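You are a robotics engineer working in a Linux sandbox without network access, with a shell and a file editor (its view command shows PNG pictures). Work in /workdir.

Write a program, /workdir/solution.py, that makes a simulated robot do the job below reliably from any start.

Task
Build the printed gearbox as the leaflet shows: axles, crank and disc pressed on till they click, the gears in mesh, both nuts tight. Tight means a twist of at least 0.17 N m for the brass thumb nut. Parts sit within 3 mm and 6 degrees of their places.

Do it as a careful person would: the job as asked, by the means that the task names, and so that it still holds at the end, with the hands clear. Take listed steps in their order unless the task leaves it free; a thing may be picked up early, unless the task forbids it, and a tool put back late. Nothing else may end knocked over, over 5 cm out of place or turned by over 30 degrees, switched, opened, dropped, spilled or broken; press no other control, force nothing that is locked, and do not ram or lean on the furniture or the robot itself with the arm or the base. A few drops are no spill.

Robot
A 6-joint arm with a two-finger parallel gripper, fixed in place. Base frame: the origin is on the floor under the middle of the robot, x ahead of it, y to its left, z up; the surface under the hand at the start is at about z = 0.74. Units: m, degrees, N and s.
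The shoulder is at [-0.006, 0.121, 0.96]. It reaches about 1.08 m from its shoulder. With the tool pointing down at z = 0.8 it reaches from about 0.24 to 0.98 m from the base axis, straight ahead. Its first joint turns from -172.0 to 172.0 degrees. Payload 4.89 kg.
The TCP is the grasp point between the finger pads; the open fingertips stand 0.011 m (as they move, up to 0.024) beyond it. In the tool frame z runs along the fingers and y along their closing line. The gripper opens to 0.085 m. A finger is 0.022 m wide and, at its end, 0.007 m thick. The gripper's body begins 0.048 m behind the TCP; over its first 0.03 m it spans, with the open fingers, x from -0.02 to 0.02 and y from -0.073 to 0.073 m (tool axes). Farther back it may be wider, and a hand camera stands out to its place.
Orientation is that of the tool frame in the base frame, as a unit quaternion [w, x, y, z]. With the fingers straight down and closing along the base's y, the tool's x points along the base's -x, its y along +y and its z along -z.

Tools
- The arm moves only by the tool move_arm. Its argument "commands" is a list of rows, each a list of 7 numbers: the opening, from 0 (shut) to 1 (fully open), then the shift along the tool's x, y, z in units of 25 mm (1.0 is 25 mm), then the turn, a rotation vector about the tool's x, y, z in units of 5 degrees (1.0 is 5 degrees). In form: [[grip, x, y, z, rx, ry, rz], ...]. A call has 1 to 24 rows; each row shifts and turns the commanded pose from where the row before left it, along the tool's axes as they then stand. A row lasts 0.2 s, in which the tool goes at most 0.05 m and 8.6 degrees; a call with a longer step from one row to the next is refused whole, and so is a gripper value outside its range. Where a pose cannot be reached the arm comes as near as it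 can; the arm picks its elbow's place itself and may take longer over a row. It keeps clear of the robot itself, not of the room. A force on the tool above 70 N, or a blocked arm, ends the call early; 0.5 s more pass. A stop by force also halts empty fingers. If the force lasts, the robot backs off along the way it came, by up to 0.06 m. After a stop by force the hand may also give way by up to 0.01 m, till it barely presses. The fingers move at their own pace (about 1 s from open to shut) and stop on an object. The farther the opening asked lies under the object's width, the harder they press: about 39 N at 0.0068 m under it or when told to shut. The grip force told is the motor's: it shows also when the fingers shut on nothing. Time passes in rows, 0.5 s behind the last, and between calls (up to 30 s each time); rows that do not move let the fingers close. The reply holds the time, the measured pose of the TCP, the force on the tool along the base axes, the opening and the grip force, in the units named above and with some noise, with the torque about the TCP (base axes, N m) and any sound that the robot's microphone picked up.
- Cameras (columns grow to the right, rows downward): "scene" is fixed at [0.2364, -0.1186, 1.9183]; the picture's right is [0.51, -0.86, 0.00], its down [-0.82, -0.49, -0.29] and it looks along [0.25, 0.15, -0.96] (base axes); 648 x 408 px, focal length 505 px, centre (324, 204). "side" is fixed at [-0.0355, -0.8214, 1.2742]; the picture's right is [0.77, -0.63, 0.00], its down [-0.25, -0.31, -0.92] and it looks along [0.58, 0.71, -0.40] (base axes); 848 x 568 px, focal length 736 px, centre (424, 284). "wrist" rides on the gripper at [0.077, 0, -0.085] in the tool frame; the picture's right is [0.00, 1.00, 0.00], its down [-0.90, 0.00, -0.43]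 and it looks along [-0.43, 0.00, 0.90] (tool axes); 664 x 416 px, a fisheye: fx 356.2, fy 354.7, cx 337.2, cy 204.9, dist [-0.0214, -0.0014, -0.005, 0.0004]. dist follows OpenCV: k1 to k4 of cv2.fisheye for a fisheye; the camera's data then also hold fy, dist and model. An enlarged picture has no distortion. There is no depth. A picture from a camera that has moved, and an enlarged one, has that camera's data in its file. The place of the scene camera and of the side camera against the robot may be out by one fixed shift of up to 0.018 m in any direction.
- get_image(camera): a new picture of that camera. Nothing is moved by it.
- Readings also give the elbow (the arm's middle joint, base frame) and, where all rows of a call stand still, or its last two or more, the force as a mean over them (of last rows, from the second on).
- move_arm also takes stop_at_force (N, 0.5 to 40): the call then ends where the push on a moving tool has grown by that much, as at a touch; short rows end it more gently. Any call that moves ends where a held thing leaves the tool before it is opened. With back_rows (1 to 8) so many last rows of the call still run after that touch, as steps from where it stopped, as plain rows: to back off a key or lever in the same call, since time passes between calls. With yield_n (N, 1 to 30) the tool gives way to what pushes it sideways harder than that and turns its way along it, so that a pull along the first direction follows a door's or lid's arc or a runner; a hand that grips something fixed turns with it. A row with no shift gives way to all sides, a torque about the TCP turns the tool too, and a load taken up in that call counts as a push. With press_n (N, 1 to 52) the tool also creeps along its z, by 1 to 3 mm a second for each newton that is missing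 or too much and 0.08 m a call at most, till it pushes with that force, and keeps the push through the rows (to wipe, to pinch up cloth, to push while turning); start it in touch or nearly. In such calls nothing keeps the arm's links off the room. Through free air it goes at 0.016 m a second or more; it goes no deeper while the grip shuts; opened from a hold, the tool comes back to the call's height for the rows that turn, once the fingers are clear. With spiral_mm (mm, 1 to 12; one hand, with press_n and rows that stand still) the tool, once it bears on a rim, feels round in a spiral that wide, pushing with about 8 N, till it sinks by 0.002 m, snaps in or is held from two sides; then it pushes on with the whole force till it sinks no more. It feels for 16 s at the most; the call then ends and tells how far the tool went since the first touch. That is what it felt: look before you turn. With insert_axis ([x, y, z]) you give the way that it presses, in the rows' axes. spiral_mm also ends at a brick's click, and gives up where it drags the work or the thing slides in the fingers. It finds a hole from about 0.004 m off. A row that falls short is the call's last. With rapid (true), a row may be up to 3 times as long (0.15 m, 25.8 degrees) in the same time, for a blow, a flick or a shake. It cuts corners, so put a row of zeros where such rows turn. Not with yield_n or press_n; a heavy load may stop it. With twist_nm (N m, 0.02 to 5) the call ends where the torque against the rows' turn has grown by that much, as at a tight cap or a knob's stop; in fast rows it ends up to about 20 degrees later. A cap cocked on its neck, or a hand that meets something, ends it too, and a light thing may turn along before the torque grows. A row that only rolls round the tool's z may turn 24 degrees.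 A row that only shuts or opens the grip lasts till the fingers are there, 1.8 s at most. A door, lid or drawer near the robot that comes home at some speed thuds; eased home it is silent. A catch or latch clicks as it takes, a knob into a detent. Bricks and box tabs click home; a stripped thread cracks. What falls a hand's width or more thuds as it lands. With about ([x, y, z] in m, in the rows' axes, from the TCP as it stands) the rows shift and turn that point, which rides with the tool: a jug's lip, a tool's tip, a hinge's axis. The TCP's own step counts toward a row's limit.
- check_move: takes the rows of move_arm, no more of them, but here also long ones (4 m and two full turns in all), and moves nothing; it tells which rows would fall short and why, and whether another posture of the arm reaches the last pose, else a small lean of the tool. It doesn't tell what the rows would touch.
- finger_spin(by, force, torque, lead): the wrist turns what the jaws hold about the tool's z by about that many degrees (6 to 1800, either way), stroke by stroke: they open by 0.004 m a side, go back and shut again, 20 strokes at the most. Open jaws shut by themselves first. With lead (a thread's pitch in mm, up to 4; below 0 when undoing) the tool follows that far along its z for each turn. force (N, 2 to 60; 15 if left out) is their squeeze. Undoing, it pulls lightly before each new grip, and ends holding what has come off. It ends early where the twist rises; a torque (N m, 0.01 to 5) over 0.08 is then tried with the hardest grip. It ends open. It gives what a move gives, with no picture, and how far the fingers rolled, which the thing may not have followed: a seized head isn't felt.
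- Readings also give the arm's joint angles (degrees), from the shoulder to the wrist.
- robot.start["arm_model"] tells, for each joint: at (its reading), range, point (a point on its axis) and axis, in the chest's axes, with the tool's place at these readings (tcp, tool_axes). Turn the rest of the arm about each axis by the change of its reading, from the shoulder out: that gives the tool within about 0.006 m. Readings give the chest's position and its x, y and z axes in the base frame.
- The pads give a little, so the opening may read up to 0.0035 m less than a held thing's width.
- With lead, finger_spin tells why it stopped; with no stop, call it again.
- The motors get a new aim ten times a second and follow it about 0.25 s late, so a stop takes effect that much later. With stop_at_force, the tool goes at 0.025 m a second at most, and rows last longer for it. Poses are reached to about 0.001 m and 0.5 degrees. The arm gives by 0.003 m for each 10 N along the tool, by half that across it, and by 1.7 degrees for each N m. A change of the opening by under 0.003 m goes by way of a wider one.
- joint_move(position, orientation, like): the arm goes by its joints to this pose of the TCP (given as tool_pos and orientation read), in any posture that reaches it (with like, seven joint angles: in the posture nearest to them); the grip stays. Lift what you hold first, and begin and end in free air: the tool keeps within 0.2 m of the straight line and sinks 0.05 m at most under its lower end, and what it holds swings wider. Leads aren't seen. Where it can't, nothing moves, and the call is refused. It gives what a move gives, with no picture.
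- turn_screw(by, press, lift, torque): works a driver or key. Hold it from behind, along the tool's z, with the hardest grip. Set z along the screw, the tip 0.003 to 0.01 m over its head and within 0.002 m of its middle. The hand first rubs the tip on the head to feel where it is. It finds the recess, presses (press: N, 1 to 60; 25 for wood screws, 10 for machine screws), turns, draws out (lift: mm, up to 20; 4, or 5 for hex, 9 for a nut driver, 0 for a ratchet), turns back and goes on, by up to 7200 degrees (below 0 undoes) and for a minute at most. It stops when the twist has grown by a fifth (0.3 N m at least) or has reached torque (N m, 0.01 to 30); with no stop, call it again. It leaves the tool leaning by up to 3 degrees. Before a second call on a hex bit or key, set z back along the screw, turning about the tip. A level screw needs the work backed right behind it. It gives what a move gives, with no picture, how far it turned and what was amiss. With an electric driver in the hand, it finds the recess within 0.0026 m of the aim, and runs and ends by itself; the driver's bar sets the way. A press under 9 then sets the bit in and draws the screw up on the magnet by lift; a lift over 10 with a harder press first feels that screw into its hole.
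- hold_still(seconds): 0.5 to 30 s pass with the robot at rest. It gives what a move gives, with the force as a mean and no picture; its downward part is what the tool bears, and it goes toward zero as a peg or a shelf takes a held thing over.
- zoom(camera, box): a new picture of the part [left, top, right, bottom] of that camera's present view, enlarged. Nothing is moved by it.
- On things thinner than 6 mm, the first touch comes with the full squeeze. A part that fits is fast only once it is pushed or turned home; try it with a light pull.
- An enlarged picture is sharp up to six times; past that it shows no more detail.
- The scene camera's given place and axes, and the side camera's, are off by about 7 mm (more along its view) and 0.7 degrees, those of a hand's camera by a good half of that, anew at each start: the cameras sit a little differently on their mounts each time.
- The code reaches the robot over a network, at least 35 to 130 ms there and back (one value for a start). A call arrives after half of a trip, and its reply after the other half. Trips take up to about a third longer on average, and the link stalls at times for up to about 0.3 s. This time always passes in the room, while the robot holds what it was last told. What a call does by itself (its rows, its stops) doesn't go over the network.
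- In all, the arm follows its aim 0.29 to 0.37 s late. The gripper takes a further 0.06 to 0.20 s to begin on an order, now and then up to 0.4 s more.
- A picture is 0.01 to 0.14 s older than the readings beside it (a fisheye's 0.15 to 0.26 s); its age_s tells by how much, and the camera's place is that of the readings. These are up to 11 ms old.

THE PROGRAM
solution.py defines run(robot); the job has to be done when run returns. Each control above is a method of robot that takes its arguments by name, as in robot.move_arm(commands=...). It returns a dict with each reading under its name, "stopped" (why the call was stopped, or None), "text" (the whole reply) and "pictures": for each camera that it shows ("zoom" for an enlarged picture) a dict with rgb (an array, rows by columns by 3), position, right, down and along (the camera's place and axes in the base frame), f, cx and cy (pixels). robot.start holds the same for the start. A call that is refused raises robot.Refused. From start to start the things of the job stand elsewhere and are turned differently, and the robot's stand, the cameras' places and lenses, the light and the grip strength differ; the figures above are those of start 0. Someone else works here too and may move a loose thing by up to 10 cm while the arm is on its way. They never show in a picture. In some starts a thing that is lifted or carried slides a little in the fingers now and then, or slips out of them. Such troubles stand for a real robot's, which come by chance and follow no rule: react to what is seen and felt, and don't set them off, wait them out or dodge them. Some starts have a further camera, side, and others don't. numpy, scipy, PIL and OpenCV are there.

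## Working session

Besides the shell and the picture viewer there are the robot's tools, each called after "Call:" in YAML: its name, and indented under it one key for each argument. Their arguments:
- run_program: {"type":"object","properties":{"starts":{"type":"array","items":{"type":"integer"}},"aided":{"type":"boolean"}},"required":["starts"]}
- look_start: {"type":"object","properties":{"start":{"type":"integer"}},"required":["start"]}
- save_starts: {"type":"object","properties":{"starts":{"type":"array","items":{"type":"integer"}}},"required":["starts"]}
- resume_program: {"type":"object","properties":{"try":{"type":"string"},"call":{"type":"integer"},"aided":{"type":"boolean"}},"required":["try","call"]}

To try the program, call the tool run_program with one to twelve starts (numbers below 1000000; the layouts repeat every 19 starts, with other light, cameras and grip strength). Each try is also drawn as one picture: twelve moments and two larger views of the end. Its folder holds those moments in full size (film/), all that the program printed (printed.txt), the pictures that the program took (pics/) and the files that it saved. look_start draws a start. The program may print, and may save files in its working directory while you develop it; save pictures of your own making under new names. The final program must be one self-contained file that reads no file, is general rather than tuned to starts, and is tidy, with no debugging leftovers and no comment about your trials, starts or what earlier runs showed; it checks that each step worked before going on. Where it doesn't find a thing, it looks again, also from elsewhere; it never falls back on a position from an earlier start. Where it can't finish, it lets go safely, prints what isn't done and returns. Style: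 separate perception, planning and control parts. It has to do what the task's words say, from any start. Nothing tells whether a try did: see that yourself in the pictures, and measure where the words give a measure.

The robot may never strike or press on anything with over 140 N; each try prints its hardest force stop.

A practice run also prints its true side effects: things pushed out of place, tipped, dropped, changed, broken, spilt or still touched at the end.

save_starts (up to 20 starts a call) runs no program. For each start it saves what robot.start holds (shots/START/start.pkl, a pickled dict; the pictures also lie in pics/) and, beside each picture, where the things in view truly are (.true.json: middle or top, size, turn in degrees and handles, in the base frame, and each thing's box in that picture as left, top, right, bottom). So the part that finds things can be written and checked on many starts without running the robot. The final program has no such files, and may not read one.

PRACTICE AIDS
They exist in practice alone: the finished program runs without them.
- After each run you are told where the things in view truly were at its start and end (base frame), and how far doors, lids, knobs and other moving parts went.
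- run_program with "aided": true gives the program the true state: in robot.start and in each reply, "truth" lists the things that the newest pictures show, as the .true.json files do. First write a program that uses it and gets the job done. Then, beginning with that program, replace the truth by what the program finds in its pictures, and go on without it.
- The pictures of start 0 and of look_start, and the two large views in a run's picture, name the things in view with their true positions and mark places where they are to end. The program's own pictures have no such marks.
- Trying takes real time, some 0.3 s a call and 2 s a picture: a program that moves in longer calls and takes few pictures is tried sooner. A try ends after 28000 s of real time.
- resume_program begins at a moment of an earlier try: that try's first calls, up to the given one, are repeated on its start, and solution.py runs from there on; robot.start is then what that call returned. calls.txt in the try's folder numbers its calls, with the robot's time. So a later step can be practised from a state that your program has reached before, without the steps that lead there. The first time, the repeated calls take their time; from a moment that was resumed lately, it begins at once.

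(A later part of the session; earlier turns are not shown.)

```bash
cd /workdir && cat src/b_geom.py src/e_plan.py
```

```text
# ======================================================================== geometry

def rotation(vector):
    """Matrix of a rotation vector given in degrees."""
    return cv2.Rodrigues(np.radians(np.asarray(vector, float)))[0]


def rotation_vector(matrix):
    return Rotation.from_matrix(matrix[:3, :3]).as_rotvec(degrees=True)


def frame(position=(0, 0, 0), yaw=0.0, axes=None):
    pose = np.eye(4)
    pose[:3, :3] = rotation(UP * yaw) if axes is None else axes
    pose[:3, 3] = position
    return pose


def inverse(pose):
    return frame(-pose[:3, :3].T @ pose[:3, 3], axes=pose[:3, :3].T)


def apply(pose, points):
    return np.asarray(points, float) @ pose[:3, :3].T + pose[:3, 3]


def shifted(pose, offset):
    return frame(offset) @ pose


def turned(pose, vector, centre):
    """The pose turned by a rotation vector about a point."""
    turn = rotation(vector)
    return frame(centre - turn @ centre, axes=turn) @ pose


def heading(vector):
    return float(np.degrees(np.arctan2(vector[1], vector[0])))


def direction(yaw):
    return np.array([np.cos(np.radians(yaw)), np.sin(np.radians(yaw)), 0.0])


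def wrap(angle, period=360.0):
    return (angle + period / 2) % period - period / 2


def tilt(pose):
    """Angle between the z axis of a pose and the vertical."""
    return float(np.degrees(np.arccos(np.clip(pose[2, 2], -1, 1))))


def length(vector):
    return np.linalg.norm(vector, axis=-1)


class Solid:
    """An upright prism between two heights; it is given in millimetres."""

    def __init__(self, half, low, high, centre=(0, 0), round_=False, bevels=(0, 0)):
        self.half, self.centre = np.array(half) * MM, np.array(centre) * MM
        self.low, self.high, self.round, self.bevels = low * MM, high * MM, round_, np.array(bevels) * MM

    def moved(self, offset):
        (x, y, z), (low, high) = offset / MM, np.array([self.low, self.high]) / MM
        return Solid(self.half / MM, low + z, high + z, self.centre / MM + (x, y), self.round, self.bevels / MM)

    def outline(self):
        """Points along the rim and their outward normals."""
        if self.round:
            angle = np.linspace(0, 2 * np.pi, int(np.clip(self.half[0] * 5000, 24, 72)), False)
            normals = np.stack([np.cos(angle), np.sin(angle)], 1)
            return self.centre + normals * self.half, normals
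        points, normals = [], []
        for normal in np.array([[1, 0], [0, 1], [-1, 0], [0, -1]]):
            along = normal[::-1] * self.half
            run = np.linspace(-0.88, 0.88, int(np.clip(length(along) * 700, 4, 50)))
            points.append(self.centre + normal * self.half + run[:, None] * along)
            normals.append(np.tile(normal, (len(run), 1)))
        return np.vstack(points), np.vstack(normals).astype(float)

    def distance(self, points):
        """Horizontal distance of points from the footprint, negative inside it."""
        offset = points[..., :2] - self.centre
        if self.round:
            return length(offset) - self.half[0]
        outside = abs(offset) - self.half
        return length(np.maximum(outside, 0)) + np.minimum(outside.max(-1), 0)

    @cached_property
    def shell(self):
        """A few points whose hull is about the solid."""
        rim = np.array([(1, 1), (1, -1), (-1, -1), (-1, 1)]) * self.half
        if self.round:
            rim = np.array([direction(angle)[:2] for angle in range(0, 360, 20)]) * length(self.outline()[0] - self.centre).mean()
        return np.vstack([np.column_stack([rim + self.centre, np.full(len(rim), z)]) for z in (self.low, self.high)])

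    def surface(self, spacing):
        """Points that cover the walls and both faces."""
        runs = [np.linspace(-half, half, int(2 * half / spacing) + 2) for half in self.half]
        face = np.stack(np.meshgrid(*runs), -1).reshape(-1, 2)
        if self.round:
            radius = self.half[0] - self.distance(self.centre + self.half * [1, 0])
            rim = np.array([direction(a)[:2] for a in np.linspace(0, 360, int(7 * radius / spacing) + 5, False)]) * radius
            face = np.vstack([face[length(face) < radius], rim])
        else:
            rim = face[(abs(face) == self.half).any(1)]
        levels = np.linspace(self.low, self.high, int((self.high - self.low) / spacing) + 2)
        layers = [(face if z in (self.low, self.high) else rim, z) for z in levels]
        return np.vstack([np.column_stack([layer + self.centre, np.full(len(layer), z)]) for layer, z in layers])

    def hides(self, points, eye, skin=0.3 * MM):
        """Which of the lines from the points to the eye pass through the solid."""
        start = (points - (*self.centre, (self.low + self.high) / 2)).T.copy()
        ray = (eye - points + 1e-12).T.copy()
        half = np.array([[*self.half, (self.high - self.low) / 2]]).T - skin
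        first, second = (-half - start) / ray, (half - start) / ray
        enter, leave = np.minimum(first, second).max(0), np.maximum(first, second).min(0)
        if self.round:
            square = ray[0] ** 2 + ray[1] ** 2
            nearest = -(start[0] * ray[0] + start[1] * ray[1]) / square
            spread = nearest ** 2 - (start[0] ** 2 + start[1] ** 2 - half[0] ** 2) / square
            chord = np.sqrt(np.maximum(spread, 0))
            enter, leave = np.maximum(enter, nearest - chord), np.minimum(leave, nearest + chord)
        return np.maximum(enter, 0) < np.minimum(leave, 1)


def cylinder(radius, low=0, high=0, centre=(0, 0), bevels=(0, 0)):
    return Solid((radius, radius), low, high, centre, True, bevels)


def block(half_x, half_y, low=0, high=0, centre=(0, 0)):
    return Solid((half_x, half_y), low, high, centre)


class Cog(Solid):
    """A toothed wheel of module 2 with a tooth on the x axis."""

    def __init__(self, teeth, low, high):
        super().__init__((teeth - 2.5,) * 2, low, high, round_=True, bevels=(1.5, 1.5))
        self.teeth = teeth

    def outline(self):
        root = self.half[0] / MM
        flank = [(root + 1.5, 1.45, 0.1, 1), (root + 3.3, 0.9, 0.3, 0.95)]
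        tooth = np.array(flank + [(x, -y, nx, -ny) for x, y, nx, ny in flank] + [(root + 4.4, 0, 1, 0)])
        turns = [rotation(UP * 360 / self.teeth * k)[:2, :2].T for k in range(self.teeth)]
        return np.vstack([tooth[:, :2] @ t for t in turns]) * MM, np.vstack([tooth[:, 2:] @ t for t in turns])

    def distance(self, points):
        return super().distance(points) - 4.5 * MM


@dataclass(eq=False)
class Model:
    """The shape of a thing: solids, and outlines (holes, prints) marked on their faces."""
    name: str
    colour: str
    solids: list
    marks: list = field(default_factory=list)    # (solid, height in mm, +1 on an upper face or -1 on a lower one)
    period: float = 0.0                          # the turn after which it looks the same; 0 if it is round
    tips: tuple = ()                             # how far it may have tipped when it does not stand upright

    @cached_property
    def height(self):
        return max(solid.high for solid in self.solids)

    @cached_property
    def radius(self):
        return max(length(solid.outline()[0]).max() for solid in self.solids)

    @cached_property
    def cloud(self):
        return np.vstack([solid.surface(4 * MM if solid.half.min() < 30 * MM else 10 * MM) for solid in self.solids])

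    @cached_property
    def corners(self):
        return np.array([(*(solid.centre + solid.half * (x, y)), z) for solid in self.solids
                         for x, y, z in product((-1, 1), (-1, 1), (solid.low, solid.high))])

    @cached_property
    def box(self):
        low, high = self.corners.min(0) / MM, self.corners.max(0) / MM
        return block(*(high - low)[:2] / 2, low[2], high[2], (high + low)[:2] / 2)

    def distance(self, points):
        """Distance of points from the model, negative inside it."""
        nearest = np.full(len(points), np.inf)
        for solid in self.solids:
            across, upward = solid.distance(points), np.maximum(solid.low - points[:, 2], points[:, 2] - solid.high)
            outside = np.hypot(np.maximum(across, 0), np.maximum(upward, 0))
            nearest = np.minimum(nearest, outside + np.minimum(np.maximum(across, upward), 0))
        return nearest

    @cached_property
    def rims(self):
        """All rims as rows of: point, outward normal, facing, and whether a wall starts there."""
        rims = [(s, z, facing, 1) for s in self.solids
                for z, facing in ((s.low + s.bevels[0], -1), (s.high - s.bevels[1], 1))]
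        rims += [(s, z * MM, facing, 0) for s, z, facing in self.marks]
        rows = []
        for solid, z, facing, walled in rims:
            points, normals = solid.outline()
            one = np.ones((len(points), 1))
            rows.append(np.hstack([points, one * z, normals, one * 0, one * facing, one * walled]))
        return np.vstack(rows)

    def edges(self, eye):
        """Points, tangents and weights of the edges that face an eye given in the model's frame."""
        points, normals, facing, walled = self.rims[:, :3], self.rims[:, 3:6], self.rims[:, 6], self.rims[:, 7] > 0
        face = (eye[2] - points[:, 2]) * facing > 0
        wall = (((eye - points) * normals).sum(1) > 0) & walled
        shown = face | wall
        found = [(points[shown], np.cross(UP, normals[shown]), np.where(face & wall, 0.3, 1.0)[shown])]
        for solid in self.solids:
            away = eye[:2] - solid.centre
            if solid.round and not isinstance(solid, Cog) and length(away) > 1.5 * solid.half[0]:
                spread = np.degrees(np.arccos(solid.half[0] / length(away)))
                count = int((solid.high - solid.low) * min(1.0, length(away) / abs(eye[2] - solid.high)) / (1.5 * MM))
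                heights = np.linspace(solid.low, solid.high, count + 2)[1:-1]
                for side in (-spread, spread):
                    foot = np.r_[solid.centre, 0] + direction(heading(away) + side) * solid.half[0]
                    found.append((foot + heights[:, None] * UP, np.tile(UP, (count, 1)), np.ones(count)))
        return [np.concatenate(column) for column in zip(*found)]


@dataclass(eq=False)
class Thing:
    """A model at a pose."""
    model: Model
    pose: np.ndarray
    match: float = 0.0

    @property
    def position(self):
        return self.pose[:3, 3]

    @property
    def middle(self):
        return apply(self.pose, UP * self.model.height / 2)

    @property
    def yaw(self):
        return heading(self.pose[:3, 1]) - 90

    @property
    def cloud(self):
        return apply(self.pose, self.model.cloud)

    @property
    def tip(self):
        """The nearest of the ways in which it can rest."""
        return min((0, *self.model.tips), key=lambda tip: abs(tip - tilt(self.pose)))

    @property
    def footing(self):
        return np.r_[self.cloud[:, :2].mean(0), self.cloud[:, 2].min()]

    def at(self, pose):
        return Thing(self.model, pose, self.match)

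    def reversed(self):
        """The thing turned end over end."""
        return self.at(turned(self.pose, self.pose[:3, 0] * 180, self.middle))

    def distance(self, points):
        return self.model.distance(apply(inverse(self.pose), np.atleast_2d(points)))

    def hides(self, points, eye):
        back = inverse(self.pose)
        points, eye = apply(back, points), apply(back, eye)
        hidden = self.model.box.hides(points, eye)
        if hidden.any():
            hidden[hidden] = np.any([solid.hides(points[hidden], eye) for solid in self.model.solids], axis=0)
        return hidden


@dataclass
class Hold:
    """Where the pads bear on a part (mm): their distance, the stretch of its axis, and the level of the fingertips."""
    width: float
    zone: tuple
    level: float
    yaws: tuple = tuple(range(0, 360, 15))
    x: float = 0


BY_SMALL_WHEEL, BY_BIG_WHEEL = Hold(27.4, (9, 18), 10, tuple(range(15, 360, 30))), Hold(56, (0, 9), -2)
HOLDS = {AXLE: [Hold(8, (10, 70), 45)], SHORT: [Hold(18, (0, 9), 1.5)], MEDIUM: [Hold(18, (0, 18), 4)],
         LONG: [Hold(18, (0, 27), 13)], PILLAR: [Hold(18, (0, 46), 30)], NUT: [Hold(24.6, (0, 11.5), 2)],
         PINION: [Hold(17.8, (18, 66), 46)], RED: [Hold(17.8, (9, 39), 20), BY_BIG_WHEEL],
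         BLUE: [BY_SMALL_WHEEL, BY_BIG_WHEEL], GREEN: [BY_SMALL_WHEEL, BY_BIG_WHEEL],
         BAR: [Hold(30, (0, 8), -2, (0, 180))], DISC: [Hold(52, (15, 24), 12)],
         CRANK: [Hold(26, (0, 15), 2, (0, 180)), Hold(12, (21, 40), 24, x=33.2)]}


@dataclass
class Step:
    """A part's place (mm): along the base, the height of its foot over the deck, and the height at which it enters."""
    model: Model
    x: float
    seat: float
    entry: float = 56
    loose: float = 0    # how far above its seat it comes to rest before it is pressed or screwed home
    clicks: bool = False

    @property
    def place(self):
        return np.array([self.x, 0, DECK + self.seat]) * MM

    def __str__(self):
        return f"the {self.model.name} at x = {self.x:.0f} mm"


STEPS = [*(Step(AXLE, x, -14, 0, 2, True) for x in AXLE_X),
         Step(SHORT, AXLE_X[1], 0), Step(MEDIUM, AXLE_X[2], 0), Step(LONG, AXLE_X[3], 0),
         Step(PINION, AXLE_X[0], 0), Step(BLUE, AXLE_X[1], 9), Step(GREEN, AXLE_X[2], 18), Step(RED, AXLE_X[3], 27),
         Step(PILLAR, -STUD, 0, 68), Step(PILLAR, STUD, 0, 68), Step(MEDIUM, AXLE_X[1], 27), Step(SHORT, AXLE_X[2], 36),
         Step(BAR, 0, 46, 68), Step(NUT, -STUD, 54, 68, 6), Step(NUT, STUD, 54, 68, 6),
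         Step(CRANK, AXLE_X[0], 56, 66, 5, True), Step(DISC, AXLE_X[3], 56, 66, 5, True)]
DRIVEN_BY = {BLUE: PINION, GREEN: BLUE, RED: GREEN}
TOOTH = 360 / 26
HOVER = 80 * MM      # the height over the deck at which a part is lined up
SEATED = 2.5 * MM    # how high a part may seem to be in a picture and yet be in its place
LEANS = sorted(product(range(-50, 51, 10), range(-45, 46, 15)), key=length)    # of the shut hand: pitch and roll


@dataclass
class Grip:
    part: Thing
    pose: np.ndarray
    width: float
    opening: float
    direct: bool    # whether the part can go to its place without being set down first
    cost: float


def upright_pitch(held):
    """The lean of the tool at which the part in the hand stands upright."""
    return float(np.degrees(np.arctan2(held.pose[0, 2], -held.pose[2, 2])))


def hanging(up, gap):
    """How far the hand, with a margin for the camera, hangs under the TCP if `up` is the vertical in the tool's frame."""
    return np.maximum(-(up @ hand_model(round(gap / MM)).corners.T).min(-1), 4 * MM - (up @ HOUSING.corners.T).min(-1))


def lowest(pose, gap):
    return pose[2, 3] - hanging(pose[2, :3], gap)


def touching(point, yaw, pitch, roll):
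    """The pose of the shut hand with the lowest edge of its fingertips at a point."""
    axes = hand_axes(yaw, pitch) @ rotation((roll, 0, 0))
    corners = np.array([(x, y, fingertip(0)) for x, y in product((-11 * MM, 11 * MM), (-7 * MM, 7 * MM))]) @ axes.T
    return frame(point - corners[corners[:, 2] < corners[:, 2].min() + MM].mean(0), axes=axes)


def alike(pose, other):
    """Whether the fingers stand about the same way in two poses."""
    local = inverse(pose) @ other
    return length(local[:3, 3]) < 12 * MM and abs(local[1, 1]) > 0.9 and local[2, 2] > 0.95


def setting(held, width):
    """How best to set a part down, upright or an axle flat: the cost, the tool's lean, and its height over the table."""
    pitches = np.arange(-65, 61, 5) + upright_pitch(held) % 5
    ups = np.column_stack([np.sin(np.radians(pitches)), 0 * pitches, -np.cos(np.radians(pitches))])
    amiss = abs(abs(wrap(pitches - upright_pitch(held))) - 90 * (held.model is AXLE))
    part, hand = -(ups @ held.cloud.T).min(1), hanging(ups, width) + 1.2 * MM
    costs = amiss / 8 + np.maximum(0, hand - part) / (2 * MM) + np.maximum(0, abs(pitches) - 50) / 10
    return min(zip(costs, pitches, np.maximum(part, hand)))


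class Planner:
    """Chooses grips, and the poses of the hand at a part's place, from what is known of the bench."""

    def __init__(self, kinematics, bench):
        self.kinematics, self.bench = kinematics, bench
        self.failed = []    # poses of the tool that are better not tried again

    def space(self, *extra, without=None):
        loose = [part for part in self.bench.loose if part is not without]
        return Space(self.kinematics, self.bench.table, [*self.bench.fixed, *loose, *extra])

    def urgency(self, part):
        """The order in which to take like parts: first one that is in the way, then those seen well, the nearest first."""
        base = self.bench.base
        return base.distance(part.cloud).min() > 10 * MM, part.match < SURE, length(part.middle - base.middle)

    def reaches(self, pose, rise, slack=0):
        return all(self.kinematics.posture(shifted(pose, UP * z)).possible(slack) for z in (0, rise))

    def wanted_yaw(self, model):
        """The turn that a part should have on the base, and the period after which it is as good again."""
        if model in DRIVEN_BY:
            driver = next(part for part in self.bench.fitted if part.model is DRIVEN_BY[model])
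            return TOOTH / 2 - driver.yaw * 12 / 26, TOOTH
        return 0, model.period if model in (BAR, CRANK) else 0

    def seated(self, held, step, yaw):
        """The pose of the tool, turned about so, at which the part in the hand is in its place."""
        base, (wanted, period) = self.bench.base, self.wanted_yaw(step.model)
        pose = frame(axes=hand_axes(yaw, upright_pitch(held)))
        if period:
            pose = frame(yaw=wrap(base.yaw + wanted - held.at(pose @ held.pose).yaw, period)) @ pose
        return shifted(pose, apply(base.pose, step.place) - apply(pose, held.position))

    def seating(self, held, width, step, slack=0):
        """The best such pose, with the fingers across the base if they can be; None if there is none."""
        space, options = self.space(), []
        for turn in sorted(range(0, 360, 15), key=lambda turn: abs(wrap(turn, 180))):
            pose = self.seated(held, step, self.bench.base.yaw + turn)
            roll = abs(self.kinematics.posture(pose).roll)
            if self.reaches(pose, HOVER - step.seat * MM, slack) and roll < (140 if step.model is NUT else 163) + 4 * slack:
                floor = pose[2, 3] - fingertip(width) - 12 * MM
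                room = min(space.room(pose, gap, above=floor) for gap in (width, width + 10 * MM))
                if room > -slack * MM and lowest(pose, width) > self.bench.table + 10 * MM:
                    options.append((abs(wrap(turn, 180)) / 30 + roll / 180 + max(0, 1 - room / (3 * MM)), len(options), pose))
            if options and min(options)[0] < abs(wrap(turn, 180)) / 30:
                break
        return min(options)[2] if options else None

    def pushing(self, point, height):
        """Poses of the shut hand, straight above a point, from which it can press on it."""
        space = self.space()
        for turn in sorted(range(0, 360, 15), key=lambda turn: abs(wrap(turn - 90, 180))):
            pose = frame(point + UP * fingertip(0), axes=hand_axes(self.bench.base.yaw + turn))
            if self.reaches(pose, height) and space.room(pose, 0, above=point[2] + MM) > 2 * MM:
                yield shifted(pose, UP * height)

    def parking(self, held, width, near):
        """A pose of the tool that sets the part down on a free spot within easy reach; None if there is none."""
        _, pitch, height = setting(held, width)
        space, origin = self.space(), self.kinematics.origin
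        runs = [np.arange(low + 0.1, high - 0.1, 0.02) for low, high in BENCH_TOP]
        spots = [self.bench.support(apply(self.bench.pose, (x, y, 0))) for x, y in product(*runs)]
        spots = [spot for spot in spots if 0.42 < length((spot - origin)[:2]) < 0.75]
        for spot in sorted(spots, key=lambda spot: length(spot - near)):
            others = space.points[space.points[:, 2] > spot[2] + MM]
            if spot[2] > self.bench.table + 10 * MM or length((others - spot)[:, :2]).min() < held.model.radius + 0.04:
                continue
            for turn in sorted(range(-180, 180, 30), key=abs):
                pose = frame(UP * (spot[2] + height), axes=hand_axes(heading(spot - origin) + turn, pitch))
                pose = shifted(pose, (spot - apply(pose, held.middle)) * [1, 1, 0])
                if self.reaches(pose, 0.08) and space.room(pose, width + 20 * MM, above=spot[2] + MM) > 12 * MM:
                    return pose
        return None

    def grip_options(self, part):
        """Ways to take a part with their costs, the cheapest first: hold, yaw, lean, shift across, lift and spare opening."""
        axis, options = part.pose[:3, 2], []
        for rank, hold in enumerate(HOLDS[part.model]):
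            yaws = part.yaw + np.array(hold.yaws) if abs(axis[2]) > 0.96 else heading(axis) + np.array([0, 180])
            for yaw, pitch in product(yaws, (0, *(side * lean for lean in (8, 16, 24, 32, 40, 45, 50, 60) for side in (-1, 1)))):
                askew = np.degrees(np.arccos(np.clip(-hand_axes(yaw, pitch)[:, 2] @ axis, -1, 1)))
                cost = 3 * rank + askew / 10 + max(0, abs(pitch) - 45) / 5 + (2 if pitch else 0)
                options += [(cost + abs(shift) / 5 + lift / 4 + (14 - spare) / 8, hold, yaw, pitch, shift * MM, lift * MM, spare * MM)
                            for shift, lift, spare in product((0, -4, 4, -8, 8), (0, 2, 4.5, 8), (14, 7))]
        return sorted(options, key=lambda option: option[0])

    def grip(self, part, step):
        """The best grip on a part for a step, from either end if that is all the same; None if there is none."""
        around = self.space(without=part)
        around.keep_near(part.middle, 0.4)
        ends = [part, part.reversed()] if part.model in REVERSIBLE and tilt(part.pose) > 45 else [part]
        return min(filter(None, (self.best_grip(end, step, around) for end in ends)), key=lambda grip: grip.cost, default=None)

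    def best_grip(self, part, step, around):
        ground = min(self.bench.support(part.middle)[2], part.footing[2])
        itself, best, least = Space(self.kinematics, ground, [part]), None, np.inf
        for cost, hold, yaw, pitch, shift, lift, spare in self.grip_options(part):
            if cost >= least:
                break
            width, axes = hold.width * MM, hand_axes(yaw, pitch)
            first, last = max(hold.level, hold.zone[0]), hold.zone[1]
            pinch = apply(part.pose, np.array([hold.x, 0, (first + last) / 2]) * MM)
            pose = frame(pinch + axes @ (shift, 0, ((first + last) / 2 - hold.level) * MM - fingertip(width)), axes=axes)
            pose = shifted(pose, UP * (lift + max(0, ground + 1.2 * MM - lowest(pose, width))))
            held = part.at(inverse(pose) @ part.pose)
            line = apply(held.pose, [(hold.x * MM, 0, z * MM) for z in np.arange(hold.zone[0] + 0.5, hold.zone[1])])
            contact = ((abs(line[:, 0]) < 9.5 * MM) & (line[:, 2] < fingertip(width)) & (line[:, 2] > -0.015)).sum()
            cost += 2 * max(0, 1 - contact / (last - first)) + 4 * sum(alike(pose, other) for other in self.failed)
            if contact < 3 or cost >= least or not self.reaches(pose, part.model.height + 0.02):
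                continue
            plain = hold is HOLDS[part.model][0] and abs(upright_pitch(held)) < 3 and not (shift and part.model is NUT)
            direct, detour = plain or part.model in (AXLE, BAR), (12 if part.model is AXLE else 3) + setting(held, width)[0]
            if not direct and cost + detour >= least:
                continue
            room = min(around.room(pose, gap, above=ground + MM) for gap in (width + spare, width + 2 * MM))
            cost += max(0, 7 - room / MM) / 2 + abs(self.kinematics.posture(pose).roll) / 400
            if room < 0.6 * MM or cost >= least or itself.room(pose, width + 3 * MM, above=ground) < 0.2 * MM:
                continue
            way_out = min(around.room(shifted(pose, UP * z), width + spare) for z in (0.03, 0.06, 0.09))
            cost += max(0, 10 - way_out / MM) / 2 + 15 * (way_out < min(room, 4 * MM) - MM)
            direct = direct and self.seating(held, width, step) is not None
            cost += 0 if direct else detour
            if cost < least:
                best, least = Grip(part, pose, width, width + spare, direct, cost), cost
        return best

    def remoteness(self, point):
        """How far a point lies outside the ring in which the hand works with ease."""
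        return max(0.0, abs(length((point - self.kinematics.origin)[:2]) - 0.58) - 0.26)

    def ways_out(self, part, space):
        """Headings and distances by which a part can be moved into the open without meeting anything, the best first."""
        foot, ways = part.footing, []
        others = space.points[space.points[:, 2] > foot[2] + MM]
        for yaw, far in product(range(0, 360, 15), (0.015, 0.03, 0.06)):
            way = direction(yaw) * far
            gaps = [part.at(shifted(part.pose, way * share)).distance(others).min(initial=0.06) for share in np.linspace(0, 1, 9)]
            gain = self.remoteness(foot) - self.remoteness(foot + way)
            if min(gaps) > min(gaps[0], 2 * MM) - MM and gain >= 0 and self.bench.holds(foot + 2 * way):
                ways.append((-gain / 2 - gaps[-1] - far / 4, yaw, far))
        return [(yaw, far) for _, yaw, far in sorted(ways)]

    def passes(self, pose, way, space, margin):
        """Whether the shut hand can go from a pose along a way with so much room."""
        poses = (shifted(pose, way * share) for share in np.linspace(1, 0, int(length(way) / (8 * MM)) + 2))
        return all(self.reaches(other, 0.02) and space.room(other, 0) > margin for other in poses)

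    def behind(self, part, yaw, space):
        """Poses in which the shut fingertips stand just behind a part that is to move with a heading, the plainest first."""
        around, way, hand, poses = frame(part.footing, yaw), direction(yaw), hand_model(0), []
        cloud = part.cloud
        (back, right, _), (_, left, top) = (extreme(apply(inverse(around), cloud), axis=0) for extreme in (np.min, np.max))
        for aside, (pitch, roll), turn in product((0, 0.55 * left, 0.55 * right), LEANS[::2], (0, 180, 90, -90)):
            pose = touching(apply(around, (back - 0.03, aside, min(top / 3, 6 * MM))), yaw + turn, pitch, roll)
            if lowest(pose, 0) > self.bench.table + MM and self.reaches(shifted(pose, way * 0.03), 0):
                for _ in range(4):
                    pose = shifted(pose, way * (hand.distance(apply(inverse(pose), cloud)).min() - 3 * MM))
                if space.room(pose, 0) > 1.5 * MM:
                    poses.append(pose)
        return poses

    def shoving(self, part):
        """A pose of the shut hand behind a part, a shift that pushes the part into the open, and how much of it is idle."""
        space, whole = self.space(without=part), self.space()
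        space.keep_near(part.middle, 0.4)
        poses = lru_cache(lambda yaw: self.behind(part, yaw, space))
        for (yaw, far), margin in product(self.ways_out(part, space), (3.5 * MM, 1.5 * MM)):
            for pose, run_up in product(poses(yaw), (0, 0.02)):
                start, way = shifted(pose, -direction(yaw) * run_up), direction(yaw) * (run_up + 3 * MM + far)
                if (not any(alike(start, other) for other in self.failed)
                        and self.passes(start, way, space, margin) and self.passes(start, UP * 0.08, whole, margin / 2)):
                    return start, way, run_up + 3 * MM
        return None

    def dragging(self, part):
        """A pose in which the shut fingertips bear on a part, and a shift that draws it into the open; None if there is none."""
        space, foot, cloud, options = self.space(without=part), part.footing, part.cloud, []
        space.keep_near(foot, 0.4)
        apart = length((cloud - foot)[:, :2])
        top = np.r_[foot[:2], cloud[apart < apart.min() + 4 * MM, 2].max()]
        for yaw, (pitch, roll) in product(range(0, 360, 15), LEANS):
            pose = touching(top, yaw, pitch, roll)
            if self.reaches(pose, 0.02) and space.room(pose, 0) > 2 * MM:
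                options.append((np.hypot(pitch, roll) / 10 - min(space.room(pose, 0) / MM, 8), len(options), pose))
        for (yaw, far), (_, _, pose) in product(self.ways_out(part, space), sorted(options)[:40]):
            if self.passes(pose, direction(yaw) * far, space, 2 * MM):
                return pose, direction(yaw) * far
        return None
```

```bash
cd /workdir && cat src/f_ctl.py src/e_arm.py src/a_head.py; cat show.py tail_dev.py tail_drop2.py
```

```text
# ======================================================================== control

GIVE = 0.3 * MM    # how far the arm gives along the tool for each newton


class Mishap(Exception):
    """Something went amiss that another attempt may mend."""


class Impasse(Exception):
    """The work cannot go on."""


class Arm:
    """The robot's calls in terms of poses."""

    def __init__(self, robot):
        self.robot = robot
        self.kinematics = Kinematics(robot.start)
        self.lens = robot.start["pictures"].get("wrist") or robot.get_image(camera="wrist")["pictures"]["wrist"]
        self.bias = apply(View(self.lens).stated, inverse(CAMERA_ON_TOOL)[:3, 3]) - robot.start["tool_pos"]
        self.mount = np.eye(4)
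        self.held = None        # the part in the hand, in the tool's frame
        self.width = 0.0        # of that part, between the pads
        self.lost_at = None     # where a part last slipped out
        self.clicked = False    # whether a click was heard since this was last cleared
        self.popped = False     # likewise, whether something was heard to come out of its catch
        self.read(robot.start)
        self.lose_track()
        self.opening = min(self.gap, WIDEST)

    @property
    def load(self):
        return self.held.at(self.pose @ self.held.pose)

    def read(self, reply):
        w, x, y, z = reply["orientation"]
        self.pose = frame(reply["tool_pos"] + self.bias, axes=Rotation.from_quat([x, y, z, w]).as_matrix())
        self.gap, self.squeeze = reply["finger_gap"], reply["finger_force"]
        self.force, self.reply = np.array(reply["ft_force"]), reply
        self.clicked = self.clicked or bool(re.search("heard:.*(snap|click)", reply["text"]))
        self.popped = self.popped or bool(re.search("heard:.*pop", reply["text"]))
        return reply

    @property
    def fell_short(self):
        return "out of reach" in self.reply["text"]

    def send(self, rows, **options):
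        """Runs rows, and tells why they were stopped if they were."""
        try:
            return self.read(self.robot.move_arm(commands=rows, **options))["stopped"]
        except self.robot.Refused as refusal:
            raise Mishap(f"a move was refused: {refusal}") from refusal

    def follow(self, poses, still=1, **options):
        """Runs through the poses; tells whether the arm got through without a stop."""
        grip = float(np.clip(self.opening / WIDEST, 0, 1))
        poses = [*poses] + [poses[-1] if poses else self.aim] * still
        for first in range(0, len(poses), 24):
            path = [self.aim, *poses[first:first + 24]]
            steps = [inverse(before) @ after for before, after in zip(path, path[1:])]
            rows = [[grip, *(step[:3, 3] / 0.025).tolist(), *(rotation_vector(step) / 5).tolist()] for step in steps]
            stopped = self.send(rows, **options)
            if not (stopped or options or self.fell_short) and length(self.pose[:3, 3] - path[-1][:3, 3]) > 3 * MM:
                stopped = self.send([[grip] + [0] * 6] * 4)
            self.track(path, stopped, "press_n" in options)
            if self.held and self.gap < self.width - 5 * MM:
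                self.lost_at, self.held = self.load.middle, None
                raise Mishap("it slipped out of the fingers")
            if stopped or self.fell_short:
                return not stopped
        return True

    def track(self, path, stopped, pressed):
        """Keeps up with the commanded pose, from which the next rows will start."""
        here = self.pose[:3, 3]
        strides = length(np.diff([pose[:3, 3] for pose in path], axis=0))
        self.aim = path[-1]
        self.doubt += (0.003 * strides.sum()) ** 2
        if stopped and "on the row's line" in stopped:
            row = min(int(re.search(r"row (\d+)", stopped).group(1)), len(path) - 1)
            before, line = path[row - 1], path[row][:3, 3] - path[row - 1][:3, 3]
            self.aim = shifted(before, line * ((here - before[:3, 3]) @ line) / (line @ line + 1e-12))
        elif stopped or self.fell_short:
            self.lose_track()
        elif pressed:
            self.aim = shifted(self.aim, UP * (here[2] - self.aim[2, 3] - self.force[2] * GIVE))
            self.doubt += (0.5 * MM) ** 2
        elif strides.sum() > 2 * MM and length(self.force) < 2:
            scatter = (0.5 * MM if strides.max() < 6 * MM else 1.4 * MM) ** 2
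            gain = self.doubt / (self.doubt + scatter)
            self.aim = shifted(self.aim, gain * (here - self.aim[:3, 3]))
            self.aim = turned(self.aim, 0.3 * rotation_vector(self.pose @ inverse(self.aim)), self.aim[:3, 3])
            self.doubt *= 1 - gain

    def lose_track(self):
        self.aim, self.doubt = self.pose, MM ** 2

    def move(self, goal, step=45 * MM, **options):
        return self.follow(self.kinematics.blend(self.aim, goal, step), **options)

    def shift(self, offset, **options):
        return self.move(shifted(self.aim, offset), **options)

    def set_fingers(self, opening, **options):
        self.opening = opening
        self.follow([], **options)

    def spin(self, **options):
        self.read(self.robot.finger_spin(**options))
        self.opening = self.gap
        self.lose_track()

    def view(self, centre=None, radius=0.0):
        """A picture from the hand camera: all that it sees, or an enlarged part around a point."""
        if centre is None:
            picture = self.robot.get_image(camera="wrist")["pictures"]["wrist"]
        else:
            whole = View(self.lens)
            whole.stated = self.pose @ CAMERA_ON_TOOL
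            whole.remount(self.mount)
            half = np.clip(radius / whole.pixel(centre), 56, whole.size[1] / 2)
            middle = np.clip(whole.project(centre), half, whole.size - half)
            box = np.r_[middle - half, middle + half].round().astype(int).tolist()
            picture = self.robot.zoom(camera="wrist", box=box)["pictures"]["zoom"]
        view = View(picture, self.mount)
        self.pose = view.stated @ inverse(CAMERA_ON_TOOL)
        view.blockers.append(Thing(hand_model(round(self.gap / MM)), self.pose))
        return view


# ======================================================================== planning

def hand_axes(yaw, pitch=0.0):
    """Tool axes that point down, leaning by `pitch` about the closing line; the camera looks towards `yaw`."""
    return rotation(UP * yaw) @ np.diag([-1.0, 1.0, -1.0]) @ rotation((0, pitch, 0))


@dataclass
class Posture:
    swivel: float       # the first joint
    roll: float         # the last joint
    stretch: float      # the share of its full length that the arm spans
    reach: float        # the distance of the wrist from the first joint's axis
    skew: float         # how far the tool leans out of the arm's plane
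    wrist: np.ndarray   # the middles of the three wrist joints

    def possible(self, slack=0.0):
        return (0.185 - 0.005 * slack < self.stretch < 0.982 + 0.006 * slack and self.reach > 0.2 and abs(self.roll) < 170 + 2 * slack
                and abs(self.swivel) < 165 and abs(self.skew) < 60)


class Kinematics:
    """Closed-form postures of the arm, with the elbow up as it starts."""

    def __init__(self, start):
        model = start["arm_model"]
        points, side = np.array(model["point"]), np.array(model["axis"][1])
        self.origin = points[0] + start["chest position"]
        offsets = (points - points[0]) @ side
        flat = points - offsets[:, None] * side
        self.upper_arm, self.forearm = length(flat[3] - flat[1]), length(flat[4] - flat[3])
        self.offset, self.wrist_width = offsets[6], offsets[6] - offsets[4]
        self.wrist_length, self.hand_length = length(flat[6] - flat[5]) / np.sqrt(2), length(model["tcp"] - points[6])
        self.hand_length += self.wrist_length

    def posture(self, pose):
        along = pose[:3, 2]
        outer = pose[:3, 3] - along * self.hand_length
        away = outer - self.origin
        swivel = heading(away) - np.degrees(np.arcsin(min(1.0, self.offset / (length(away[:2]) + 1e-9))))
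        side = direction(swivel + 90)
        link = np.cross(side, along)
        link /= length(link) + 1e-9
        middle = outer + link * self.wrist_length
        roll = np.degrees(np.arctan2(np.cross(link, pose[:3, 0]) @ along, link @ pose[:3, 0]))
        inner = middle - side * self.wrist_width
        stretch = length(middle - side * self.offset - self.origin) / (self.upper_arm + self.forearm)
        skew = np.degrees(np.arcsin(side @ along))
        return Posture(swivel, roll, stretch, length(away[:2]), skew, np.array([outer, middle, inner]))

    def blend(self, start, goal, step=45 * MM):
        """Poses on the way to the goal: round the first joint, with the last one turning evenly within its range."""
        first, last = self.posture(start), self.posture(goal)
        spin = (last.swivel - last.roll) - (first.swivel - first.roll)
        lean = rotation_vector((rotation(UP * spin) @ start[:3, :3]).T @ goal[:3, :3])
        ends = np.array([(heading(away), length(away[:2]), away[2]) for away in np.array([start, goal])[:, :3, 3] - self.origin])

        def between(share):
            angle, radius, z = ends[0] + (ends[1] - ends[0]) * share
            pose = frame(self.origin + direction(angle) * radius + UP * z,
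                         axes=rotation(UP * spin * share) @ start[:3, :3] @ rotation(lean * share))
            return pose @ frame(yaw=first.roll + (last.roll - first.roll) * share - self.posture(pose).roll)

        count = 1
        while True:
            poses = [between(share) for share in np.linspace(0, 1, count + 1)]
            steps = [inverse(before) @ after for before, after in zip(poses, poses[1:])]
            excess = max(max(length(one[:3, 3]) / step, length(rotation_vector(one)) / 8) for one in steps)
            if excess <= 1.001:
                return poses[1:]
            count = int(np.ceil(count * excess))

    def drawn_in(self, pose, by=0.0):
        """The pose brought nearer to the robot by at least so much, and till it is within reach."""
        inward = -direction(heading(pose[:3, 3] - self.origin))
        pose = shifted(pose, inward * np.clip(self.posture(pose).reach - 0.35, 0, by))
        while self.posture(pose).stretch > 0.982 and self.posture(pose).reach > 0.35:
            pose = shifted(pose, inward * 5 * MM)
        return pose


class Space:
    """The things that the hand has to keep clear of."""

    def __init__(self, kinematics, table, things):
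        self.kinematics, self.table, self.things = kinematics, table, things
        self.points = np.vstack([thing.cloud for thing in things] + [np.zeros((0, 3))])

    def keep_near(self, point, reach):
        self.points = self.points[length(self.points - point) < reach]

    def room(self, pose, gap, load=None, above=-np.inf):
        """The least distance of the hand, the wrist and a load from the table and from what stands `above` a level."""
        hand, wrist = hand_model(round(gap / MM)), self.kinematics.posture(pose).wrist
        points = self.points[self.points[:, 2] > above]
        local = apply(inverse(pose), points)
        near = local[(abs(local[:, :2]) < (0.13, 0.11)).all(1) & (local[:, 2] < 0.05) & (local[:, 2] > -0.22)]
        high = points[points[:, 2] > wrist[:, 2].min() - 0.09]
        gaps = [hand.distance(near), HOUSING.distance(near) - 3 * MM, length(high[:, None] - wrist).ravel() - 0.07]
        if above < self.table:
            corners = apply(pose, np.vstack([hand.corners, HOUSING.corners]))
            gaps += [corners[:, 2] - self.table, wrist[:, 2] - 0.07 - self.table]
        if load is not None:
            near = local[length(local - load.middle) < load.model.radius + load.model.height + 0.02]
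            gaps.append(load.model.distance(apply(inverse(load.pose), near)))
        return np.concatenate(gaps + [[0.03]]).min()

    def level_to_pass(self, start, goal, width):
        """The top of the highest thing, the leaflet aside, near the way between two poses."""
        track = np.array([pose[:2, 3] for pose in [start, *self.kinematics.blend(start, goal)]])
        tops = [self.table]
        for thing in self.things:
            if thing.model is not LEAFLET and length(track - thing.middle[:2]).min() < thing.model.radius + width:
                tops.append(thing.cloud[:, 2].max())
        return max(tops)

    def route(self, start, goal, gap, load=None):
        """Poses that lead to the goal, if possible up, over everything and down; None if there is no clear way."""
        corners = hand_model(round(gap / MM)).corners
        if load is not None:
            corners = np.vstack([corners, load.cloud])
        level = self.level_to_pass(start, goal, 0.12 if load is None else 0.08 + load.model.radius) + 0.02
        given = min(self.room(start, gap, load), self.room(goal, gap, load)) - MM

        def raised(pose, extra, inward):
            lack = level + extra - apply(pose, corners)[:, 2].min()
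            return self.kinematics.drawn_in(shifted(pose, UP * max(0, lack)), inward)

        def leaving(pose, manner, extra, inward):
            """The stops from a pose to the height of travel: straight up, aslant, or first back along the fingers."""
            first = (raised(pose, extra, 0), pose, pose @ frame(-UP * 0.1))[manner]
            return [pose, first, raised(first if manner == 2 else pose, extra, inward)]

        def legs(stops, step):
            return [self.kinematics.blend(here, there, step) for here, there in zip(stops, stops[1:]) if not np.allclose(here, there)]

        detours = ((0, 0), (0.04, 0), (0, 0.1), (0.05, 0.2), (0.1, 0.3), (0.1, 0.5), (-0.1, 0.1))
        for least, (out, down), detour in product((8 * MM, 3 * MM), sorted(product(range(3), repeat=2), key=max), detours):
            stops = leaving(start, out, *detour) + leaving(goal, down, *detour)[::-1]
            if all(self.kinematics.posture(pose).possible(slack=2) and self.room(pose, gap, load) > min(least, given)
                   for leg in legs(stops, 15 * MM) for pose in leg):
                return [pose for leg in legs(stops, 45 * MM) for pose in (*leg, leg[-1])]
        return None

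    def lookout(self, target, distance, yaw, pitch=0.0, roll=0.0, bearing=25.0):
        """The pose from which the camera has the target at a distance, `bearing` degrees off the tool's z."""
        axes = hand_axes(yaw, pitch) @ rotation((roll, 0, 0))
        sight = rotation((0, -bearing, 0)) @ UP * distance
        return frame(target - axes @ (CAMERA_ON_TOOL[:3, 3] + sight), axes=axes)

    def free(self, pose, gap=WIDEST):
        return self.kinematics.posture(pose).possible() and self.room(pose, gap) > 20 * MM

    def viewpoints(self, target, distance, yaw, bearing=25.0, blockers=()):
        """Free poses with a clear sight of the target, those nearest to the wish first."""
        choices = product((1, 1.25, 1.55, 2), range(-180, 180, 20), (0, -10, 10, -20, 20, -30, 30))
        for far, turn, pitch in sorted(choices, key=lambda c: c[0] * 3 + abs(c[1]) / 60 + abs(c[2]) / 14):
            pose = self.lookout(target, distance * far, yaw + turn, pitch, bearing=bearing)
            eye = apply(pose, CAMERA_ON_TOOL[:3, 3])
            if self.free(pose) and not any(thing.hides(target[None], eye)[0] for thing in blockers):
                yield pose
"""Builds the printed gearbox in the order of its leaflet.

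Geometry    solid models of the parts, the fixtures and the hand
Perception  the hand camera finds things by colour and fits the models to their edges
Planning    reach, clearance, viewpoints and grips
Control     motions of the arm, and the picking and fitting of the parts

Lengths are in metres unless they are marked MM; angles are in degrees.
"""
import re
from collections import Counter
from contextlib import suppress
from copy import copy
from dataclasses import dataclass, field
from functools import cached_property, lru_cache
from itertools import combinations, islice, product

import cv2
import numpy as np
from scipy.optimize import least_squares, minimize
from scipy.spatial.transform import Rotation

MM = 0.001
UP = np.array([0.0, 0.0, 1.0])
from sv import *
def LOG(r): return pickle.load(open(glob.glob(f'/workdir/runs/{r}/log.pkl')[0],'rb'))
def mk2(e):
    e=dict(e,rgb=cv2.imdecode(e['jpg'],1)); return mk(e,e['mount'])
if __name__=='__main__':
    ims=[]
    for r,ns in zip(sys.argv[2::2],sys.argv[3::2]):
        L=LOG(r)['pics']
        for n in ns.split(','):
            e=L[int(n.rstrip('r'))]; v=mk2(e); v.blockers+=[Thing(MODELS[a],p) for a,p in e['blockers'] if a not in [t[0] for t in e['things']]]
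            im=overlay(v,[] if n.endswith('r') else [Thing(MODELS[t[0]],t[1]) for t in e['things']]); cv2.putText(im,f"{r[-7:]} {n} {e['tag']}",(5,22),0,.7,(0,255,255),2); ims.append(im)
    mont(ims[:12],'v/a.png',int(sys.argv[1]),1560//int(sys.argv[1]))


# ---- development logging
import pickle as _pk, time as _time, traceback as _tb, builtins as _bi
np.set_printoptions(suppress=True, linewidth=220, precision=4)
_out = open('trace.txt', 'w'); _pics = []; _S = {}
def _log(*a):
    _bi.print(f"{_S.get('t', 0):7.1f}", *a, file=_out, flush=True)
def print(*a):
    _bi.print(f"{_S.get('t', 0):.0f}", *a); _log('!!', *a)
def _fmt(t):
    if t is None: return 'None'
    return f"{t.model.name} {(t.position * 1000).round(1)} yaw {t.yaw:.1f} tilt {tilt(t.pose):.1f} m {t.match:.2f}"
_read = Arm.read
def _read2(self, reply):
    _read(self, reply); _S['t'] = reply['time']; _S['arm'] = self
    extra = [l for l in reply['text'].split('\n') if l and not l.startswith(('time', 'tool_pos', 'orientation', 'ft_force', 'moment', 'finger_', 'joint', 'elbow', 'chest', 'stopped', 'mean force', 'truth'))]
    import sys
    f = sys._getframe(1); names = []
    while f and len(names) < 3:
        if f.f_code.co_name not in ('follow', 'move', 'shift', '_w', '<listcomp>', '<lambda>'): names.append(f.f_code.co_name)
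        f = f.f_back
    h = ''
    if self.held is not None and 'bench' in _S: h = 'held@' + str((apply(inverse(_S['bench'].base.pose), self.load.position) * 1000 - [0, 0, DECK]).round(1))
    _log('  ', '<'.join(names[:2]), (self.pose[:3, 3] * 1000).round(1), h, 'F', reply['ft_force'], 'Mz', reply['moment'][2], 'gap', reply['finger_gap'], reply['finger_force'], str(extra)[:200] if extra else '', (reply['stopped'] or '')[:130])
    return reply
Arm.read = _read2
_view = Arm.view
def _view2(self, centre=None, radius=0.0):
    import sys
    v = _view(self, centre, radius); f = sys._getframe(1); names = []
    while f and len(names) < 2:
        if f.f_code.co_name not in ('view', '_w', '<listcomp>', '<lambda>'): names.append(f.f_code.co_name)
        f = f.f_back
    v.entry = dict(n=len(_pics), t=_S['t'], tag='<'.join(names), step=_S.get('step'), jpg=cv2.imencode('.jpg', v.rgb, [1, 96, cv2.IMWRITE_JPEG_SAMPLING_FACTOR, cv2.IMWRITE_JPEG_SAMPLING_FACTOR_444])[1], stated=v.stated, focal=v.focal, centre=v.centre, dist=v.fisheye, gap=self.gap, mount=self.mount, things=[],
                   blockers=[(b.model.name, b.pose) for b in (_S['bench'].fixed if 'bench' in _S and _S['bench'].base else [])], loose=[(b.model.name, b.pose, b.match) for b in (_S['bench'].loose if 'bench' in _S else [])], held=self.held and (self.held.model.name, self.held.pose))
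    _pics.append(v.entry); _log('   pic', v.entry['n'], v.entry['tag']); _S['view'] = v
    return v
Arm.view = _view2
def _note(t):
    if t is not None and 'view' in _S: _S['view'].entry['things'].append((t.model.name, t.pose, t.match))
def _wrap(owner, name, after):
    old = getattr(owner, name) if owner else globals()[name]
    def _w(*a, **k):
        t0 = _time.process_time(); r = old(*a, **k); after(r, _time.process_time() - t0, *a); return r
    if owner: setattr(owner, name, _w)
    else: globals()[name] = _w
def _a(r, dt, views, model, tip, point):
    if views[-1].fisheye is None: _note(r); _log(' fit', _fmt(r))
_wrap(None, 'fit_part', _a)
def _a(r, dt, views, part, *a):
    _note(r)
    if views[0].fisheye is None or r.match < 0.4: _log(' refit', _fmt(r), 'moved', ((r.position - part.position) * 1000).round(1))
_wrap(None, 'refit', _a)
def _a(r, dt, view, part, tool, *more):
    _note(r); d = (inverse(tool) @ r.pose)[:3, 3] - (inverse(tool) @ part.pose)[:3, 3]
    _log(' in hand', 'SWING' if len(more) > 2 else '', r.model.name, 'SLID' if length(d) > .0007 else '', 'moved', (d * 1000).round(1), 'tilt %.1f m %.2f (was %.2f)' % (tilt(r.pose), r.match, part.match))
_wrap(None, 'fit_in_hand', _a)
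def _a(r, dt, view, model, base, place, span):
    _note(r); _log(' on pin', model.name, ((apply(inverse(base.pose), r.position) - place) * 1000).round(1), 'yaw %.1f m %.2f' % (wrap(r.yaw - base.yaw), r.match))
_wrap(None, 'fit_on_pin', _a)
def _a(r, dt, self, view): _note(self.base); _log(' base', r, _fmt(self.base))
_wrap(Bench, 'follow_base', _a)
def _a(r, dt, self, base): _S['bench'] = self.bench; _log('calibrated', r, (self.arm.mount[:3, 3] * 1000).round(1), self.bench.base and _fmt(self.bench.base))
_wrap(Scout, 'calibrate', _a)
def _lst(r): return '; '.join(f"{p.model.name} {(p.middle * 1000).round()} {p.match:.2f}" + (' t%d' % tilt(p.pose) if tilt(p.pose) > 5 else '') for p in r)
def _a(r, dt, self, views): _log('resting %.0fs' % dt, _lst(r))
_wrap(Bench, 'resting_parts', _a)
def _a(r, dt, self, views): _log('stray %.0fs' % dt, _lst(r))
_wrap(Bench, 'stray_parts', _a)
def _a(r, dt, self, views):
    if r: _log('ABSENT', (np.array(r) * 1000).round().tolist(), [m.name for m in self.missing])
_wrap(Bench, 'drop_absent', _a)
def _a(r, dt, self, views, model, point, *g):
    if views[-1].fisheye is None: _note(r); _log(' anyhow %.0fs' % dt, _fmt(r))
_wrap(Bench, 'fit_anyhow', _a)
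def _a(r, dt, self, part): _log(' dragging %.0fs' % dt, r and (round(180 - tilt(r[0])), r[1]))
_wrap(Planner, 'dragging', _a)
def _a(r, dt, self, part): _log(' shoving %.0fs' % dt, (apply(inverse(self.bench.base.pose), part.middle) * 1000).round(), r and (round(180 - tilt(r[0])), r[1], r[2]))
_wrap(Planner, 'shoving', _a)
def _a(r, dt, self, part, step): _log(' grip %.0fs' % dt, r and f"pitch {180 - tilt(r.pose):.0f} yaw {heading(r.pose[:3, 1]) - 90:.0f} held {((inverse(r.pose) @ r.part.pose)[:3, 3] * 1000).round(1)} w {r.width:.3f} o {r.opening:.3f} direct {r.direct} cost {r.cost:.1f}")
_wrap(Planner, 'grip', _a)
_carry = Builder.carry_out
def _carry2(self, step):
    _S['step'] = STEPS.index(step); _log('=====', _S['step'], step); return _carry(self, step)
Builder.carry_out = _carry2
_run = run
def run(robot):
    try: _run(robot)
    except Exception: print(_tb.format_exc()[-1500:])
    b = _S.get('bench')
    _pk.dump(dict(pics=_pics, bench=b and dict(pose=b.pose, leaflet=b.leaflet.pose, trays=[t.pose for t in b.trays])), open('log.pkl', 'wb')); _out.close()


# ---- induced drops (development only)
import sys as _sys, zlib as _z
class _Dropper:
    def __init__(self, robot):
        self._r = robot; self.rng = np.random.default_rng(_z.crc32(robot.start['pictures']['wrist']['rgb'].tobytes())); self.count = Counter(); _S['rng'] = self.rng
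    def __getattr__(self, n): return getattr(self._r, n)
    def get_image(self, **k):
        r = self._r.get_image(**k); self.truth(r); return r
    def zoom(self, **k):
        r = self._r.zoom(**k); self.truth(r); return r
    def truth(self, r):
        try: self.truth2(r)
        except Exception as e: _log('truth error', repr(e), str(r.get('truth'))[:300])
    def truth2(self, r):
        if _S.get('dropped') == _S.get('step', -1) and r.get('truth'):
            T = r['truth']; T = T if isinstance(T, list) else T.get('things', T); key = STEPS[_S['step']].model.name.split()[0]
            if isinstance(T, dict): T = [t for v in T.values() for t in (v['things'] if isinstance(v, dict) else v)]
            txt = '; '.join(f"{np.array(t['centre']) * 1000} t{t.get('tilt')} y{t.get('yaw')}" for t in T if key in t['name'].split() and ('pillar' in t['name']) == (key == 'pillar'))
            if txt and txt != _S.get('truthtxt'): _S['truthtxt'] = txt; _log('   TRUTH', txt)
    def move_arm(self, commands, **k):
        if _S.get('t', 0) > CAP and not _S.get('capped'): _S['capped'] = 1; raise Impasse('time cap')
        return self._r.move_arm(commands=commands, **k)
def _tighten(self, step):
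    self.arm.held = None; self.arm.spin(by=360, lead=1.0, torque=0.2); globals()['SEATED'] = 8 * MM
if SKIP_NUT: Builder.tighten = _tighten
_run0 = _run
def _run(robot): _run0(_Dropper(robot))
_sight = Builder.sight
def _sight2(self, step):
    st, rng, arm = _S['step'], _S['rng'], self.arm
    if _S.get('tried') != st:
        _S['tried'] = st
        if rng.random() < DROP(st):
            far = rng.uniform(0, 3) if rng.random() < 0.45 else rng.uniform(5, 40)
            arm.shift(direction(rng.uniform(0, 360)) * far * MM + UP * rng.uniform(0, 12) * MM, still=2)
            arm.robot.move_arm(commands=[[(arm.gap + 0.008) / WIDEST, 0, 0, 0, 0, 0, 0]] * 3)
            _S['dropped'] = st; print('INDUCED DROP', step.model.name, f'{far:.0f} mm aside')
            arm.follow([], still=4)
    return _sight(self, step)
Builder.sight = _sight2
```

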